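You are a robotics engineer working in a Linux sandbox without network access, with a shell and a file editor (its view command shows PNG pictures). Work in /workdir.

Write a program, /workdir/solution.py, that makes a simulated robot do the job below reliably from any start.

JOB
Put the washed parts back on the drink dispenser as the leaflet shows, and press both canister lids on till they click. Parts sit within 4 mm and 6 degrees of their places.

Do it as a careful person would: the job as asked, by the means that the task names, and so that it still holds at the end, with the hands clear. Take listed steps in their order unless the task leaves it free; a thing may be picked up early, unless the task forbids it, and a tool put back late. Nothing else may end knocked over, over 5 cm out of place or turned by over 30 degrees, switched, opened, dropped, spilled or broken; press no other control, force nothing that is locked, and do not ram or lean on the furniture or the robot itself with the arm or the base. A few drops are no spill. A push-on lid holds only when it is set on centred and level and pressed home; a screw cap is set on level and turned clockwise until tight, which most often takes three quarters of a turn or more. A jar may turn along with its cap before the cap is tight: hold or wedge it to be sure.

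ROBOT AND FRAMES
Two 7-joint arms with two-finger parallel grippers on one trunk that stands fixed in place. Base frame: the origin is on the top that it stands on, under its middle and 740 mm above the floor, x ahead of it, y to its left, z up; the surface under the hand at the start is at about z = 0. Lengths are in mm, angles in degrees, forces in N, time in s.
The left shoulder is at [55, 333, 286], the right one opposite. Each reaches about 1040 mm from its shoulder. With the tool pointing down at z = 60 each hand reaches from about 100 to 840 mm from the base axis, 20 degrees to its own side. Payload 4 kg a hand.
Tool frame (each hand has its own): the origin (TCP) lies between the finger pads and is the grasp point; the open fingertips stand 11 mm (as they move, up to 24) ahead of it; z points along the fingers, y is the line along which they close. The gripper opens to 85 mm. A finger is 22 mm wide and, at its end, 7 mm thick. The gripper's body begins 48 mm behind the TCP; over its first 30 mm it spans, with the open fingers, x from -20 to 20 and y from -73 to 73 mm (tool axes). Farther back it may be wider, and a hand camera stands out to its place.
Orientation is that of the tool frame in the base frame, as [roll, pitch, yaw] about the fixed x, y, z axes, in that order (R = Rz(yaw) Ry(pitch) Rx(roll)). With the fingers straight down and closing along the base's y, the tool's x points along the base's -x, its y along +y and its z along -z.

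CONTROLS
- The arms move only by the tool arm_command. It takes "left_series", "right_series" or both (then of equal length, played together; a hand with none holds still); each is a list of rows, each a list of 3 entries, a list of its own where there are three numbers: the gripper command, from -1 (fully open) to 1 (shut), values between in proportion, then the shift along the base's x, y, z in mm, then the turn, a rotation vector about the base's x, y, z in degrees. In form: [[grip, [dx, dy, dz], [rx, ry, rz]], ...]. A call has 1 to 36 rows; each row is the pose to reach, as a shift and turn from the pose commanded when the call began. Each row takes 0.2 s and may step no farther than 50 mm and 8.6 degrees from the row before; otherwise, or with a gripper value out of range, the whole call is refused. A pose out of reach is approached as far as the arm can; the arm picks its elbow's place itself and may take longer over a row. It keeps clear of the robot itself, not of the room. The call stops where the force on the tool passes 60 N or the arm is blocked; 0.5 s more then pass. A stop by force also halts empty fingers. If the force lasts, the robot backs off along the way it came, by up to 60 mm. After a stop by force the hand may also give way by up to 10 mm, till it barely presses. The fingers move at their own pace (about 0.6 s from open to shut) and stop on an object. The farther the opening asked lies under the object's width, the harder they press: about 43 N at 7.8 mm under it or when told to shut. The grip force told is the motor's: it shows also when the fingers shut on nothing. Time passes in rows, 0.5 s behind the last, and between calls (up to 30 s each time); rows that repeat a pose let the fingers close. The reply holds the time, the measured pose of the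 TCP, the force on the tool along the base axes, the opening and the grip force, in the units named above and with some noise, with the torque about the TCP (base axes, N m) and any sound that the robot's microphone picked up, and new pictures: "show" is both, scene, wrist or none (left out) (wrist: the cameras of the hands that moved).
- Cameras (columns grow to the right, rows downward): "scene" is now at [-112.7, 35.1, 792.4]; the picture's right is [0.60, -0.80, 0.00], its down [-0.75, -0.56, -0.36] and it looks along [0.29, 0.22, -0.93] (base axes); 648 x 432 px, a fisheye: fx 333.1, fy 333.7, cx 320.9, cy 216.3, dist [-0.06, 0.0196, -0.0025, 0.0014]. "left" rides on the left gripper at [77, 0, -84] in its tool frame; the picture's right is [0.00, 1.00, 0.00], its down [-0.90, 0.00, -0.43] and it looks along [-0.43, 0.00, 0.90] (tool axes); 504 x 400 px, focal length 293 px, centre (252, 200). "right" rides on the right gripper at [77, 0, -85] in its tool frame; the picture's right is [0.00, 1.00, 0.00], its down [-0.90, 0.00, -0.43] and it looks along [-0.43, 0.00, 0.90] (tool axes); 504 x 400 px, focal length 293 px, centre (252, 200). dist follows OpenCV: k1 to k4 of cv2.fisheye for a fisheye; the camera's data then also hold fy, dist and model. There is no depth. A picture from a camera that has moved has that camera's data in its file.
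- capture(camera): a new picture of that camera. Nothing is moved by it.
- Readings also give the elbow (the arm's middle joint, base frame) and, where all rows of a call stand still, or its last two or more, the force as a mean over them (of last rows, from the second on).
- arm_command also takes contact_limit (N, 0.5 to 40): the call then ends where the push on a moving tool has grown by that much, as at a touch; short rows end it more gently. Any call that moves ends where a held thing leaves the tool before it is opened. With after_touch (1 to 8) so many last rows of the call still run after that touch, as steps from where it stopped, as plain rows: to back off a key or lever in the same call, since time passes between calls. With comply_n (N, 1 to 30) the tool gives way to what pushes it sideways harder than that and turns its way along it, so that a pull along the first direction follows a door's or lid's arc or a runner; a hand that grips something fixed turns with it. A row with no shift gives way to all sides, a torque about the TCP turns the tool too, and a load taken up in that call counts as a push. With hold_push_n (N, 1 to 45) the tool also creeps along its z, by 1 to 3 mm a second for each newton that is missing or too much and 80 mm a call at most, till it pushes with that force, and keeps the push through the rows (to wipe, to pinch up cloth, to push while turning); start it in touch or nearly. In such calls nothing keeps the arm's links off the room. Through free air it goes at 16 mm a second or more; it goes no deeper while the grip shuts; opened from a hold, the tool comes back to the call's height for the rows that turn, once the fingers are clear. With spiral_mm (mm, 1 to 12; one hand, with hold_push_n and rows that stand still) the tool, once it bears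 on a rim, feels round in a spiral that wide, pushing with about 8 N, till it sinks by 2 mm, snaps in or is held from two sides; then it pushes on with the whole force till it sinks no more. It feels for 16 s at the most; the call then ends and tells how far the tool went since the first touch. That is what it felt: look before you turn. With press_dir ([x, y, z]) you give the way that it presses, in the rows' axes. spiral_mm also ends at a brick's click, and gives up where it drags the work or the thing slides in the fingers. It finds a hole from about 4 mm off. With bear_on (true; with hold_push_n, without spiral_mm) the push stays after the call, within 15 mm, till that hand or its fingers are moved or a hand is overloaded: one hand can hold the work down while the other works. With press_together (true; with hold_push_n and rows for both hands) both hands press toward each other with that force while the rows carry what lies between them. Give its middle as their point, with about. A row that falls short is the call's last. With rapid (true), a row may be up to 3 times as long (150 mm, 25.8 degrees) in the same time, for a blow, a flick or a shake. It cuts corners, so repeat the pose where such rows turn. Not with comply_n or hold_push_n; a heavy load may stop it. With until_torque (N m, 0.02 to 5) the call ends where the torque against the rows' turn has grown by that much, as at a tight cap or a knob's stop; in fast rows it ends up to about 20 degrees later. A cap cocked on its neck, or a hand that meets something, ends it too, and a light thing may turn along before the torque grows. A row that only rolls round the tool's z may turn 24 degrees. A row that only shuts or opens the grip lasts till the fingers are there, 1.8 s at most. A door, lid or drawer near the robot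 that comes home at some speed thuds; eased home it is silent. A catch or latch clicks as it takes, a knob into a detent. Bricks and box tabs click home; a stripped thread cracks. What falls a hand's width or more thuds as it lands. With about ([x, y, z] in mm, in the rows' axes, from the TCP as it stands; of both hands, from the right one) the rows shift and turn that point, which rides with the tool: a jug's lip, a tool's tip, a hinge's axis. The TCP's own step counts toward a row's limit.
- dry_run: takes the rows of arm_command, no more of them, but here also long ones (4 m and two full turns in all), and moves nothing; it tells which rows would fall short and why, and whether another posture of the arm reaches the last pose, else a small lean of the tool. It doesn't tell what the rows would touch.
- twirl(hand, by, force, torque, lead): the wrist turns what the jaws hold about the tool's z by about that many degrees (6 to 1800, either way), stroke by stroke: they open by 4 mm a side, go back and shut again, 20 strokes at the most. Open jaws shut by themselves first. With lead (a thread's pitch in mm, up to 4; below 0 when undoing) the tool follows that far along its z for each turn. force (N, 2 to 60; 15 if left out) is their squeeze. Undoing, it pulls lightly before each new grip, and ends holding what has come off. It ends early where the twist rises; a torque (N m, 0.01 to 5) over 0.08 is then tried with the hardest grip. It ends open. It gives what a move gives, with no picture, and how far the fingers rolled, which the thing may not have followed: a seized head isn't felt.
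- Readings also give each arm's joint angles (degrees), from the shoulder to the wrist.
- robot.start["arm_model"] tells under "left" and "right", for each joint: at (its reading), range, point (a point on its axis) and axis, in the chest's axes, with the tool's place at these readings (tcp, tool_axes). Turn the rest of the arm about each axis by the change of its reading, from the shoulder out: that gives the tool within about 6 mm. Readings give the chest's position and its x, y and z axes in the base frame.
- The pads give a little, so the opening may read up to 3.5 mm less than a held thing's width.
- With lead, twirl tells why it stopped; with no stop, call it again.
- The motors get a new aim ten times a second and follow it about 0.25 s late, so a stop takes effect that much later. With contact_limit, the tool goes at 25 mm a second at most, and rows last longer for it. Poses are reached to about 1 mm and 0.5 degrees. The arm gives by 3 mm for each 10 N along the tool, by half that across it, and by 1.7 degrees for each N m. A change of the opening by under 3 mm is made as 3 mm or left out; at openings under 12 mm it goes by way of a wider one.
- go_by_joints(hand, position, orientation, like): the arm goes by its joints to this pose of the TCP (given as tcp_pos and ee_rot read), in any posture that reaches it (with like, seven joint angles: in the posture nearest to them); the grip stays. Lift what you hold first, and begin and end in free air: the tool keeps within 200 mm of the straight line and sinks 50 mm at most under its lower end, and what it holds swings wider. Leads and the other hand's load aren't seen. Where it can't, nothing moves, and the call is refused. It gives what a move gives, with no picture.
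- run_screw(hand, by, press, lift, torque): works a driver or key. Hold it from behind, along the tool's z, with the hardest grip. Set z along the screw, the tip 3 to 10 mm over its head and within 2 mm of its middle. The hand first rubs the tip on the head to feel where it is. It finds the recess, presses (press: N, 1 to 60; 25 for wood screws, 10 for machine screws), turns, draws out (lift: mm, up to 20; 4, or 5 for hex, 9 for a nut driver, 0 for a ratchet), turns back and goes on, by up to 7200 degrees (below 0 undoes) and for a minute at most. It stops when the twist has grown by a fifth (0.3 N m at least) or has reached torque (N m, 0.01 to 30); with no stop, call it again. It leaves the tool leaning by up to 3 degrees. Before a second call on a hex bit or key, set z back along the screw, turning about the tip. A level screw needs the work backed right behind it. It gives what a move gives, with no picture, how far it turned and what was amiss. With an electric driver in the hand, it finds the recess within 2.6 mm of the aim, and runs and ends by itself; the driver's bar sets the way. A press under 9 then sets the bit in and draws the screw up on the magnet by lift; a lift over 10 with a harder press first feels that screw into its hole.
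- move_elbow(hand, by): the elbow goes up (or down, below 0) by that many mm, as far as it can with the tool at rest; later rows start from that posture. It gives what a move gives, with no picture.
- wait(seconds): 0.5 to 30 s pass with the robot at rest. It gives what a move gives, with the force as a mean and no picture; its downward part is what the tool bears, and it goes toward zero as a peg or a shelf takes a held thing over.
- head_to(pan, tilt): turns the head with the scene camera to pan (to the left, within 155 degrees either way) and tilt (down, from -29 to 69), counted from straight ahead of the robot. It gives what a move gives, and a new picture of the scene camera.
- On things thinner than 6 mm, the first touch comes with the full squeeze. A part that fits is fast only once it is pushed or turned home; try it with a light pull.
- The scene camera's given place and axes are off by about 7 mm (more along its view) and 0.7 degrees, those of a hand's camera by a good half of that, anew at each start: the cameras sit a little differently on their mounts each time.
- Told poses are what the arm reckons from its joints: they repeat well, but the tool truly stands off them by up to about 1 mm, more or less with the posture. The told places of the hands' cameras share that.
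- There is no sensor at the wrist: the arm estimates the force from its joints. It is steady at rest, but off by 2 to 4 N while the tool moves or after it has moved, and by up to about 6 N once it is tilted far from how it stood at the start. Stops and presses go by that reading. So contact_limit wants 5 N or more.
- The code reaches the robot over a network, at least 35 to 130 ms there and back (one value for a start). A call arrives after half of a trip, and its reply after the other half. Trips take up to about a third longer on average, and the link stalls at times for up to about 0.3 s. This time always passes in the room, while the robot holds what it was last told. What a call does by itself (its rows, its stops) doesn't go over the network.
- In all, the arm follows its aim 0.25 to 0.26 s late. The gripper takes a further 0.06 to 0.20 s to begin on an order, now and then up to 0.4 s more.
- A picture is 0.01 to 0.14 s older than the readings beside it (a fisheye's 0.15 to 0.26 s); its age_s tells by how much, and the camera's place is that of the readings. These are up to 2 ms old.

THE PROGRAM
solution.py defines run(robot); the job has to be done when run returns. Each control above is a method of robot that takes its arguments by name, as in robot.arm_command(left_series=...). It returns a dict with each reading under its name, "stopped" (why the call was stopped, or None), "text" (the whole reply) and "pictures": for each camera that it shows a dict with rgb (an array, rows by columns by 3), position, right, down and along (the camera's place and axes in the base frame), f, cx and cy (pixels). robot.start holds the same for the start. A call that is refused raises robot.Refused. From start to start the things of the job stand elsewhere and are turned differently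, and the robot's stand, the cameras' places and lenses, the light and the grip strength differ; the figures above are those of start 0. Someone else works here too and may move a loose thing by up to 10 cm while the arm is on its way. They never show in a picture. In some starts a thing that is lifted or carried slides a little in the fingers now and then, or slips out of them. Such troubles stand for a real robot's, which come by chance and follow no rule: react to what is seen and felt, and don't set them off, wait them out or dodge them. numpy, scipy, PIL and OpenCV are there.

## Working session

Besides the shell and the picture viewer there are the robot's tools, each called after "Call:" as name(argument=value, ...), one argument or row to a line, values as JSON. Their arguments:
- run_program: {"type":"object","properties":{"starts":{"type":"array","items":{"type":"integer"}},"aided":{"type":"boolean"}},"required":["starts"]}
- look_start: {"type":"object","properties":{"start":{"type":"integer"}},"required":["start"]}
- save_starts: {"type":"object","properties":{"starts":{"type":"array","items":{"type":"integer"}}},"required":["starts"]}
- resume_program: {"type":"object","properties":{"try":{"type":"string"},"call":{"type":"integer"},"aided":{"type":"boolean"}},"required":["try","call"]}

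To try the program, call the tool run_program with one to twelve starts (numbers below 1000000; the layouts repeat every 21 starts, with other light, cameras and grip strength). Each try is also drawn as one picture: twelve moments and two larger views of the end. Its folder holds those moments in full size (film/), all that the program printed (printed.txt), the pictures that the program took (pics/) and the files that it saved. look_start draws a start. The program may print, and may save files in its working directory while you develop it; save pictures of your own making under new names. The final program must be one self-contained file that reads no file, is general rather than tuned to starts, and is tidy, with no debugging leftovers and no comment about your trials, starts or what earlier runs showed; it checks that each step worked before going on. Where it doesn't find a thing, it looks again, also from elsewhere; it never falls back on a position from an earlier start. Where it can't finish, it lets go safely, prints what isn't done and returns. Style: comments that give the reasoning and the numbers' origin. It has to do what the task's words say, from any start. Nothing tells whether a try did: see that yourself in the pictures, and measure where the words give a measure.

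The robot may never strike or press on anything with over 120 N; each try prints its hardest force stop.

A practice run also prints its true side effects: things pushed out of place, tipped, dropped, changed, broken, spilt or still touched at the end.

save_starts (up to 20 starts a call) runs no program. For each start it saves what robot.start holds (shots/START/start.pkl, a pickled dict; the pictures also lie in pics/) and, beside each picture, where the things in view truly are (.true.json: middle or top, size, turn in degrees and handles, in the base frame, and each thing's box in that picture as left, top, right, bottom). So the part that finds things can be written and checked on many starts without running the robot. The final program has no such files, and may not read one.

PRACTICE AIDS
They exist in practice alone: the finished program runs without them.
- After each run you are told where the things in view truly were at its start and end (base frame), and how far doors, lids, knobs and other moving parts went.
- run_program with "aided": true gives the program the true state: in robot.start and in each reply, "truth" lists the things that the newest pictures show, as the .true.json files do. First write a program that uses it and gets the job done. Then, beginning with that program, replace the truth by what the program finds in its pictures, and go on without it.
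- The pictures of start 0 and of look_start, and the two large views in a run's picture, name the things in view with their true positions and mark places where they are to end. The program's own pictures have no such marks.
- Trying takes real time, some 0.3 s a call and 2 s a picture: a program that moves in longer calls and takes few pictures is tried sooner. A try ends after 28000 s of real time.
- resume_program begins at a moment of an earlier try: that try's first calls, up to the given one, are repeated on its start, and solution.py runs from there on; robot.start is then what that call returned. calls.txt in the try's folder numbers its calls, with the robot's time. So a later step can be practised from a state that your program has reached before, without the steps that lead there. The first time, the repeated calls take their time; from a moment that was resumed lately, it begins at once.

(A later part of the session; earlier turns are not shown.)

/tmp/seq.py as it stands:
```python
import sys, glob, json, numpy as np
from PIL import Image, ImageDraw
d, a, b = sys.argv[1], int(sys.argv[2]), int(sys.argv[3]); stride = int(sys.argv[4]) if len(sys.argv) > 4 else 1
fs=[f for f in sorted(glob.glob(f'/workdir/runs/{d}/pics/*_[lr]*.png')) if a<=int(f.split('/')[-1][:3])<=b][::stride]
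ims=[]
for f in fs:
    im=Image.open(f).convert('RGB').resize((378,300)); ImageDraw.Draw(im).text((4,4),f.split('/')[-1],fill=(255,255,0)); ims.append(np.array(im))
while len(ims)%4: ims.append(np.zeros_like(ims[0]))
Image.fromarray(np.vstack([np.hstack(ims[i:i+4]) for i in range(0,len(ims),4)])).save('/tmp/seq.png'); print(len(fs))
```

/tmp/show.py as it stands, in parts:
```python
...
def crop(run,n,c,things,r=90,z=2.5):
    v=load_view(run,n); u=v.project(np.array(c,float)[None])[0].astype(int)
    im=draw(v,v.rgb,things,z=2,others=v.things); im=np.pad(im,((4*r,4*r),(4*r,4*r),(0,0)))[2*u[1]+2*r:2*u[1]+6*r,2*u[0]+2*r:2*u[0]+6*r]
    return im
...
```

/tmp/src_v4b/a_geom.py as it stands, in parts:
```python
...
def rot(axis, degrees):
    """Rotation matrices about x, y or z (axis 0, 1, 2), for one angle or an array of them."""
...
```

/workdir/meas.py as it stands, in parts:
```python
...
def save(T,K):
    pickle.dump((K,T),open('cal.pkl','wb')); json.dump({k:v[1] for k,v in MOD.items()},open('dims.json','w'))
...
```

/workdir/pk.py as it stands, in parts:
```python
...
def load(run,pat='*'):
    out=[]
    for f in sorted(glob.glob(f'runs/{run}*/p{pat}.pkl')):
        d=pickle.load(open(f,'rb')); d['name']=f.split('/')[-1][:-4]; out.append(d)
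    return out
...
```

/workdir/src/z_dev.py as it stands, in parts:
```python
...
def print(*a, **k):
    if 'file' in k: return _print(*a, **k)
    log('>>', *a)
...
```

View /tmp/seq.png

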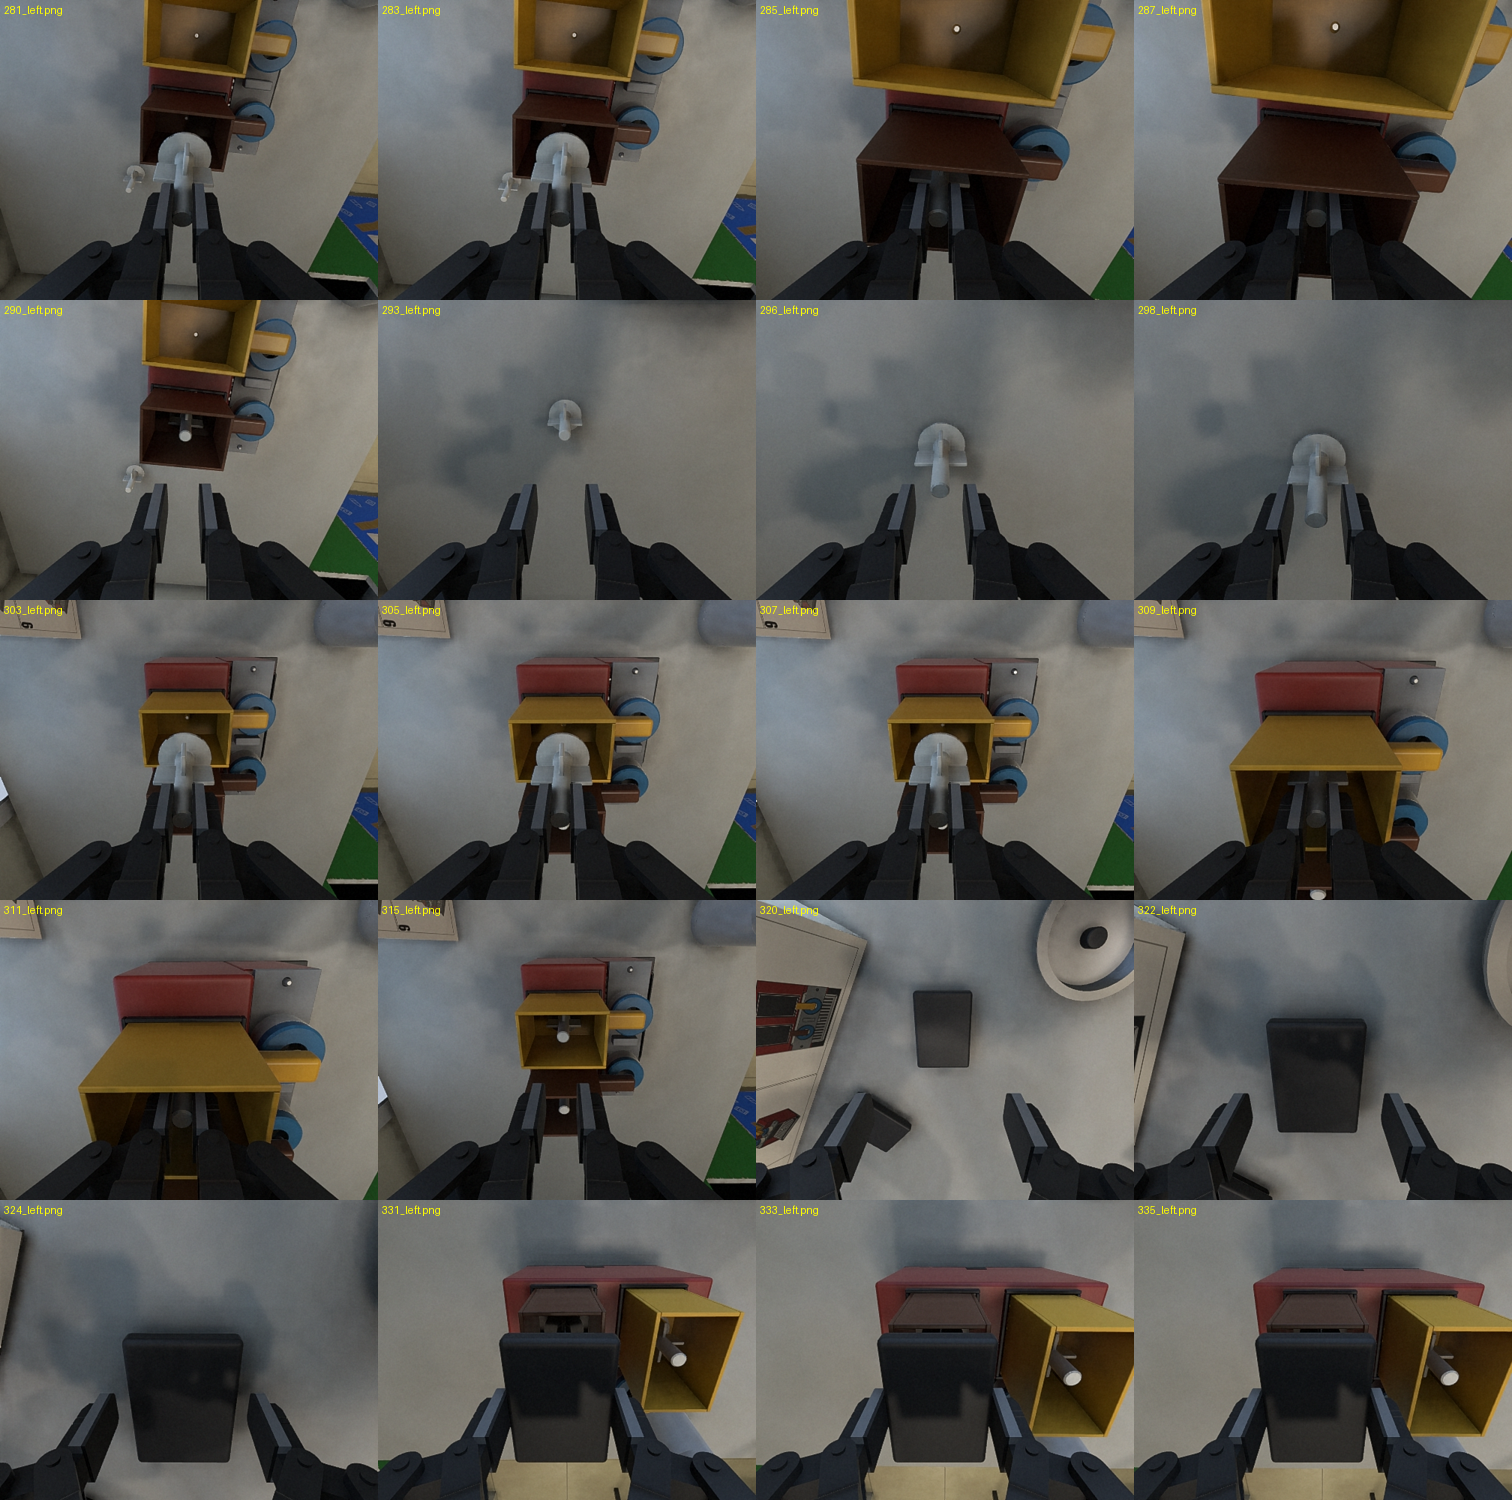

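```bash
cd /workdir; sed -n 278,320p runs/064_start201/calls.txt | cut -c1-200; cat runs/064_start201/pics/290_left.json; python3 - <<'E'
import glob,json
for f in sorted(glob.glob('/workdir/runs/064_start201/pics/*_[lr]*.json')):
    n=int(f.split('/')[-1][:3])
    if 255<=n<=345:
        d=json.load(open(f)); print(f.split('/')[-1], [round(x) for x in d['position']])
E
```

```text
278 505.9 s arm_command
279 506.1 s capture
280 510.9 s arm_command
281 511.0 s capture
282 512.6 s arm_command
283 512.8 s capture
284 514.6 s arm_command
285 517.3 s arm_command
286 519.6 s go_by_joints
287 521.9 s go_by_joints
288 523.5 s go_by_joints
289 523.6 s capture
290 525.8 s arm_command
291 525.9 s capture
292 527.4 s arm_command
293 527.5 s capture
294 530.0 s arm_command
295 530.1 s capture
296 532.1 s arm_command
297 533.4 s arm_command
298 533.5 s capture
299 535.8 s arm_command
300 537.3 s arm_command
301 540.3 s arm_command
302 541.4 s arm_command
303 542.2 s arm_command
304 544.0 s go_by_joints
305 546.2 s go_by_joints
306 548.4 s go_by_joints
307 550.4 s arm_command
308 550.6 s capture
309 555.4 s arm_command
310 555.5 s capture
311 557.1 s arm_command
312 557.3 s capture
313 559.2 s arm_command
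314 561.8 s arm_command
315 563.9 s go_by_joints
316 565.8 s go_by_joints
317 566.9 s go_by_joints
318 567.0 s capture
319 569.2 s arm_command
320 569.4 s capture
{"position": [333.4, 469.9, 444.2], "right": [-0.9932, -0.1165, 0.001], "down": [-0.1045, 0.8946, 0.4345], "along": [-0.0515, 0.4315, -0.9007], "f": 293.3, "cx": 252.0, "cy": 200.0, "age_s": 0.024}255_left.json [246, 456, 349]
257_left.json [245, 456, 348]
260_left.json [244, 455, 335]
263_left.json [245, 455, 373]
267_left.json [244, 832, 280]
270_left.json [244, 832, 185]
272_left.json [244, 831, 162]
277_left.json [325, 622, 445]
281_left.json [333, 469, 445]
283_left.json [333, 471, 421]
285_left.json [334, 470, 347]
287_left.json [334, 470, 330]
290_left.json [333, 470, 444]
293_left.json [428, 670, 280]
296_left.json [427, 671, 186]
298_left.json [426, 672, 161]
303_left.json [325, 380, 446]
305_left.json [325, 379, 419]
307_left.json [324, 379, 421]
309_left.json [324, 379, 348]
311_left.json [323, 379, 331]
315_left.json [323, 379, 445]
320_left.json [433, -78, 233]
322_left.json [432, -78, 137]
324_left.json [432, -78, 113]
331_left.json [401, 548, 397]
333_left.json [402, 546, 373]
335_left.json [401, 547, 374]
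337_left.json [401, 546, 363]
340_left.json [401, 546, 399]
```

```bash
cd /workdir; cat > /tmp/rot.py <<'E'
import glob,json,sys,numpy as np
from PIL import Image, ImageDraw
ims=[]
for s in range(194,206):
    fs=sorted(glob.glob(f'/workdir/runs/064_start{s}/pics/*_[lr]*.json'))
    P=[np.array(json.load(open(f))['position']) for f in fs]
    hit=[i for i in range(1,len(fs)) if P[i][2]-P[i-1][2]>85 and P[i-1][2]>290 and np.linalg.norm((P[i]-P[i-1])[:2])<8 and fs[i][-9:]==fs[i-1][-9:]]
    print(s,[fs[i].split('/')[-1] for i in hit])
    for i in hit[-2:]:
        f=fs[i][:-5]+'.png'
        im=Image.open(f).convert('RGB').crop((152,80,352,280)).resize((250,250),Image.LANCZOS)
        im=Image.fromarray((255*(np.array(im)/255)**0.7).astype('uint8'))
        ImageDraw.Draw(im).text((4,4),f'{s} '+f.split('/')[-1],fill=(255,255,0)); ims.append(np.array(im))
while len(ims)%6: ims.append(np.zeros_like(ims[0]))
Image.fromarray(np.vstack([np.hstack(ims[i:i+6]) for i in range(0,len(ims),6)])).save('/tmp/rot.png')
E
python3 /tmp/rot.py
```

```text
194 ['319_left.json', '344_left.json']
195 ['286_left.json', '313_left.json']
196 ['324_left.json', '353_left.json']
197 ['325_left.json', '356_left.json']
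198 ['319_left.json', '348_left.json']
199 ['302_left.json', '329_left.json']
200 ['295_left.json', '349_left.json']
201 ['290_left.json', '315_left.json']
202 ['305_left.json', '328_left.json']
203 ['292_left.json', '348_left.json']
204 ['385_left.json', '407_left.json']
205 ['322_left.json', '346_left.json']
```

View /tmp/rot.png

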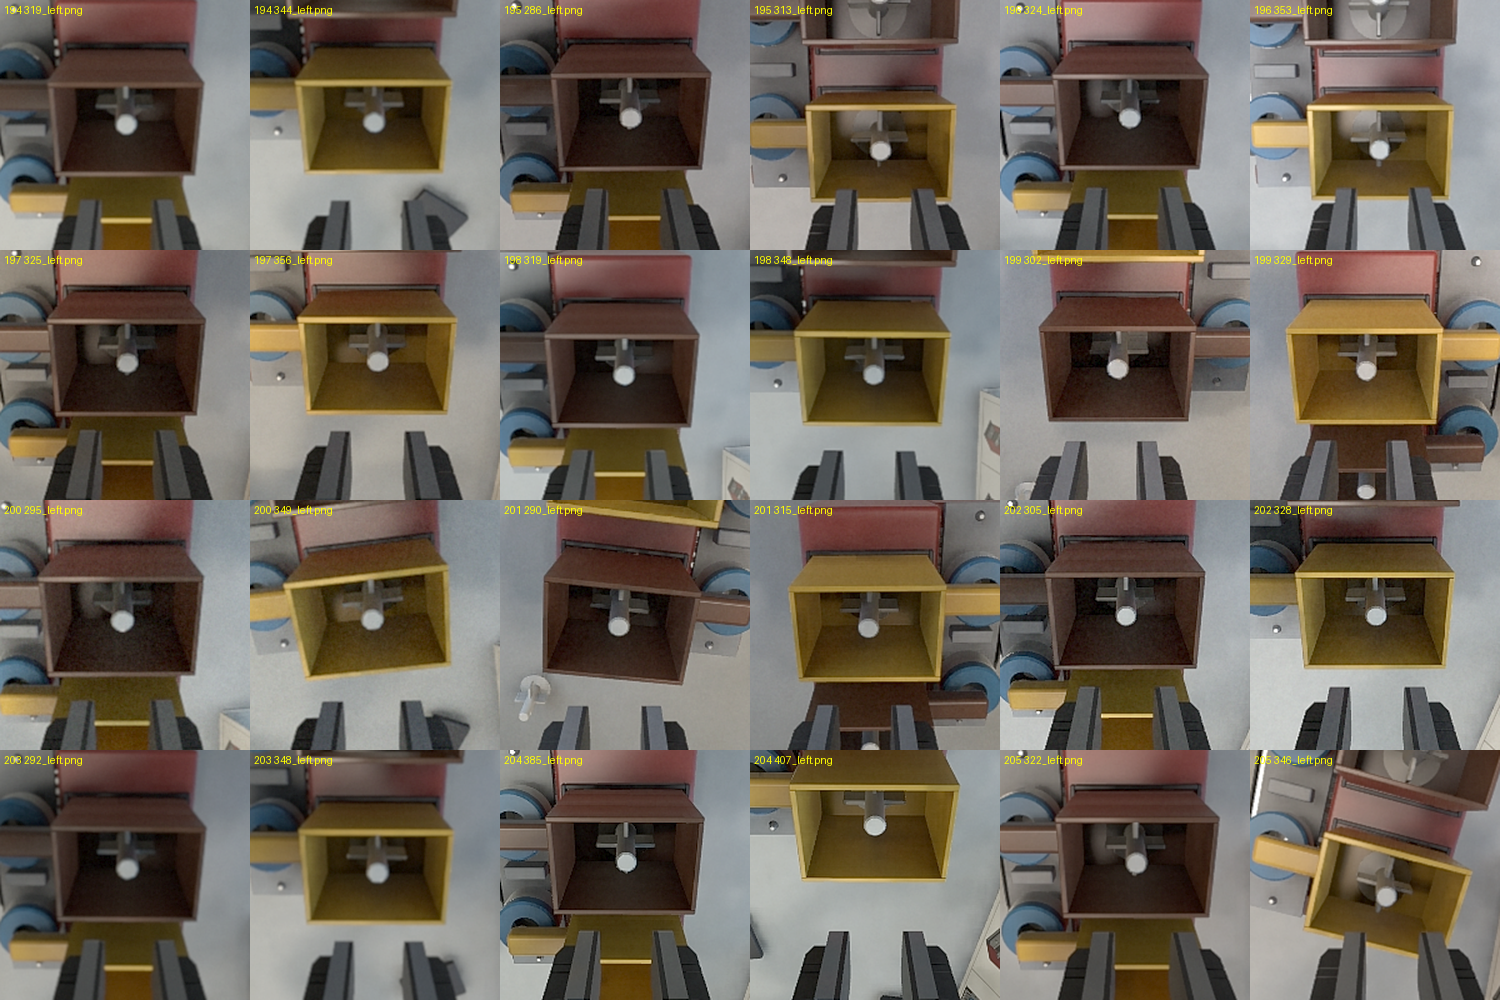

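```bash
cd /workdir; python3 - <<'E'
import glob,json
for f in sorted(glob.glob('/workdir/runs/064_start204/pics/*_[lr]*.json')):
    n=int(f.split('/')[-1][:3])
    if n<=175:
        d=json.load(open(f)); print(f.split('/')[-1][:-5], [round(x) for x in d['position']], end='; ')
E
python3 /tmp/seq.py 064_start204 40 130 2
```

```text
000_left [-16, 676, 493]; 000_right [375, 77, 410]; 003_left [226, 758, 399]; 006_right [44, 219, 401]; 015_right [219, 481, 335]; 020_right [398, 118, 264]; 023_right [397, 118, 168]; 025_right [397, 118, 144]; 033_right [219, 481, 336]; 035_right [219, 478, 277]; 038_right [218, 479, 277]; 041_right [220, 478, 169]; 043_right [218, 479, 169]; 046_right [219, 479, 156]; 050_right [219, 479, 336]; 062_left [292, 264, 237]; 065_left [292, 265, 140]; 067_left [293, 264, 117]; 076_left [172, 449, 301]; 081_left [4, 617, 228]; 083_left [5, 617, 133]; 085_left [4, 618, 134]; 088_left [4, 617, 134]; 091_left [4, 617, 114]; 098_left [-8, 629, 201]; 100_left [-8, 628, 104]; 102_left [-8, 631, 81]; 107_left [-7, 730, 194]; 110_left [-9, 729, 102]; 112_left [-7, 730, 102]; 114_left [-8, 730, 82]; 120_left [174, 452, 301]; 125_left [9, 713, 237]; 127_left [8, 713, 141]; 129_left [9, 713, 117]; 135_left [174, 451, 301]; 138_left [182, 451, 158]; 140_left [184, 452, 158]; 142_left [183, 452, 158]; 144_left [184, 451, 144]; 147_left [174, 451, 301]; 152_left [347, 201, 240]; 154_left [349, 202, 145]; 156_left [349, 202, 120]; 164_left [197, 450, 300]; 166_left [204, 451, 265]; 168_left [203, 450, 265]; 170_left [203, 452, 246]; 173_left [196, 451, 301]; 12
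```

View /tmp/seq.png

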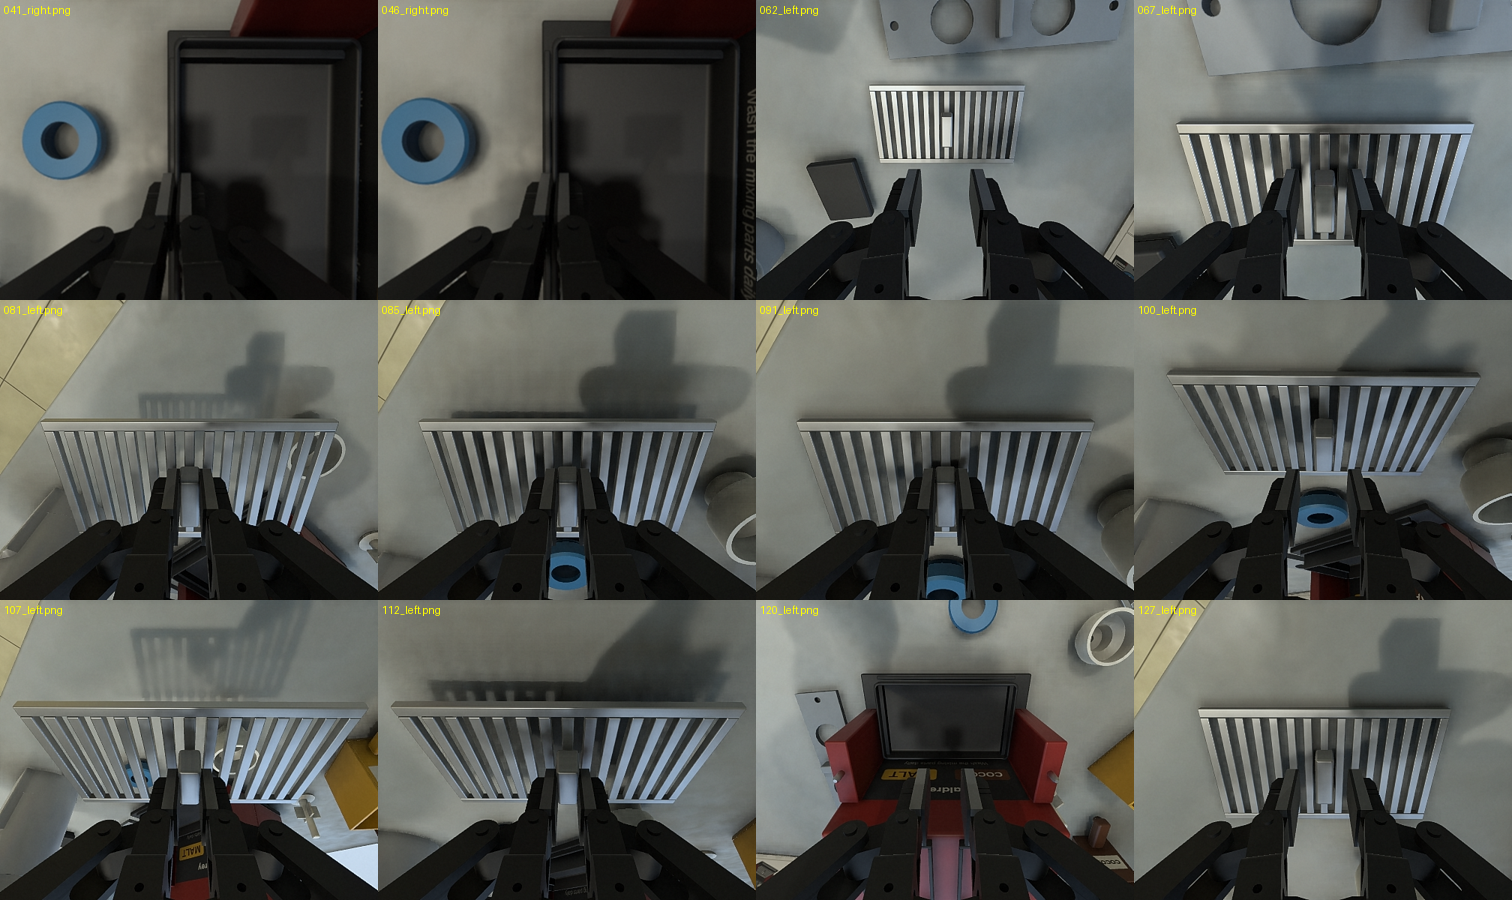

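```bash
cd /workdir; python3 /tmp/seq.py 064_start204 67 81; python3 /tmp/seq.py 064_start204 67 81 >/dev/null; cp /tmp/seq.png /tmp/seq_a.png; python3 /tmp/seq.py 064_start204 135 147; python3 - <<'E'
from PIL import Image
import numpy as np
a=np.array(Image.open('/tmp/seq_a.png')); b=np.array(Image.open('/tmp/seq.png'))
Image.fromarray(np.vstack([a,b])).save('/tmp/seq.png')
E
cmp solution.py runs/064_start204/solution.py && echo "same as tried"; python3 -m py_compile solution.py && echo compiles; grep -nE "open\(|pickle|np\.load|imread|imwrite|truth|\.save\(" solution.py; grep -niE "#.*(trial|start [0-9]|earlier run|practice|debug)" solution.py; grep -nE "^(import|from) " solution.py; sed -n 1,30p solution.py
```

```text
3
6
same as tried
compiles
7:import itertools
8:import re
9:from collections import namedtuple
10:from contextlib import suppress
12:import cv2
13:import numpy as np
14:from numpy.linalg import inv, norm
15:from scipy.sparse.csgraph import dijkstra
16:from scipy.spatial.transform import Rotation
"""Puts the washed parts back on the drink dispenser, in the order of its leaflet.

Every part has a small solid model. The models are found in the pictures by their edges, they keep
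the arms clear of the room, and they are measured again in the hand just before a part is set down.
Lengths are in mm, angles in degrees, forces in N; poses are 4 x 4 matrices.
"""
import itertools
import re
from collections import namedtuple
from contextlib import suppress

import cv2
import numpy as np
from numpy.linalg import inv, norm
from scipy.sparse.csgraph import dijkstra
from scipy.spatial.transform import Rotation


class Trouble(Exception):
    """A step did not work out; the caller may look again and retry."""


# ---------------------------------------------------------------------------------- geometry

def rot(axis, degrees):
    """Rotation matrices about x, y or z (axis 0, 1, 2), for one angle or an array of them."""
    angle = np.radians(degrees)
    i, j = (axis + 1) % 3, (axis + 2) % 3
    R = np.zeros(np.shape(angle) + (3, 3))
    R[..., axis, axis] = 1
```

View /tmp/seq.png

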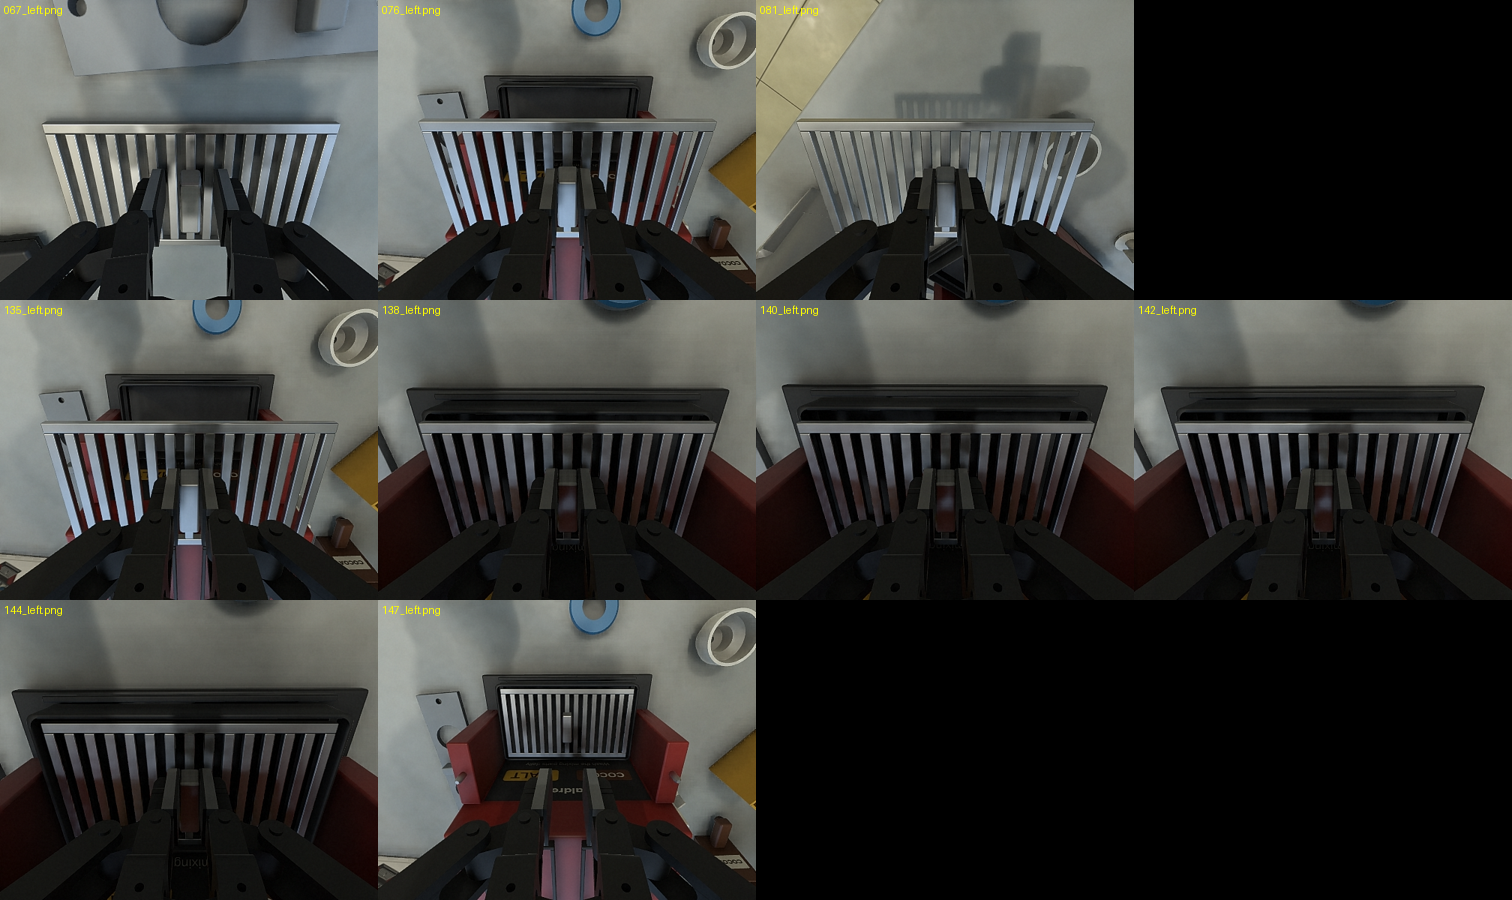

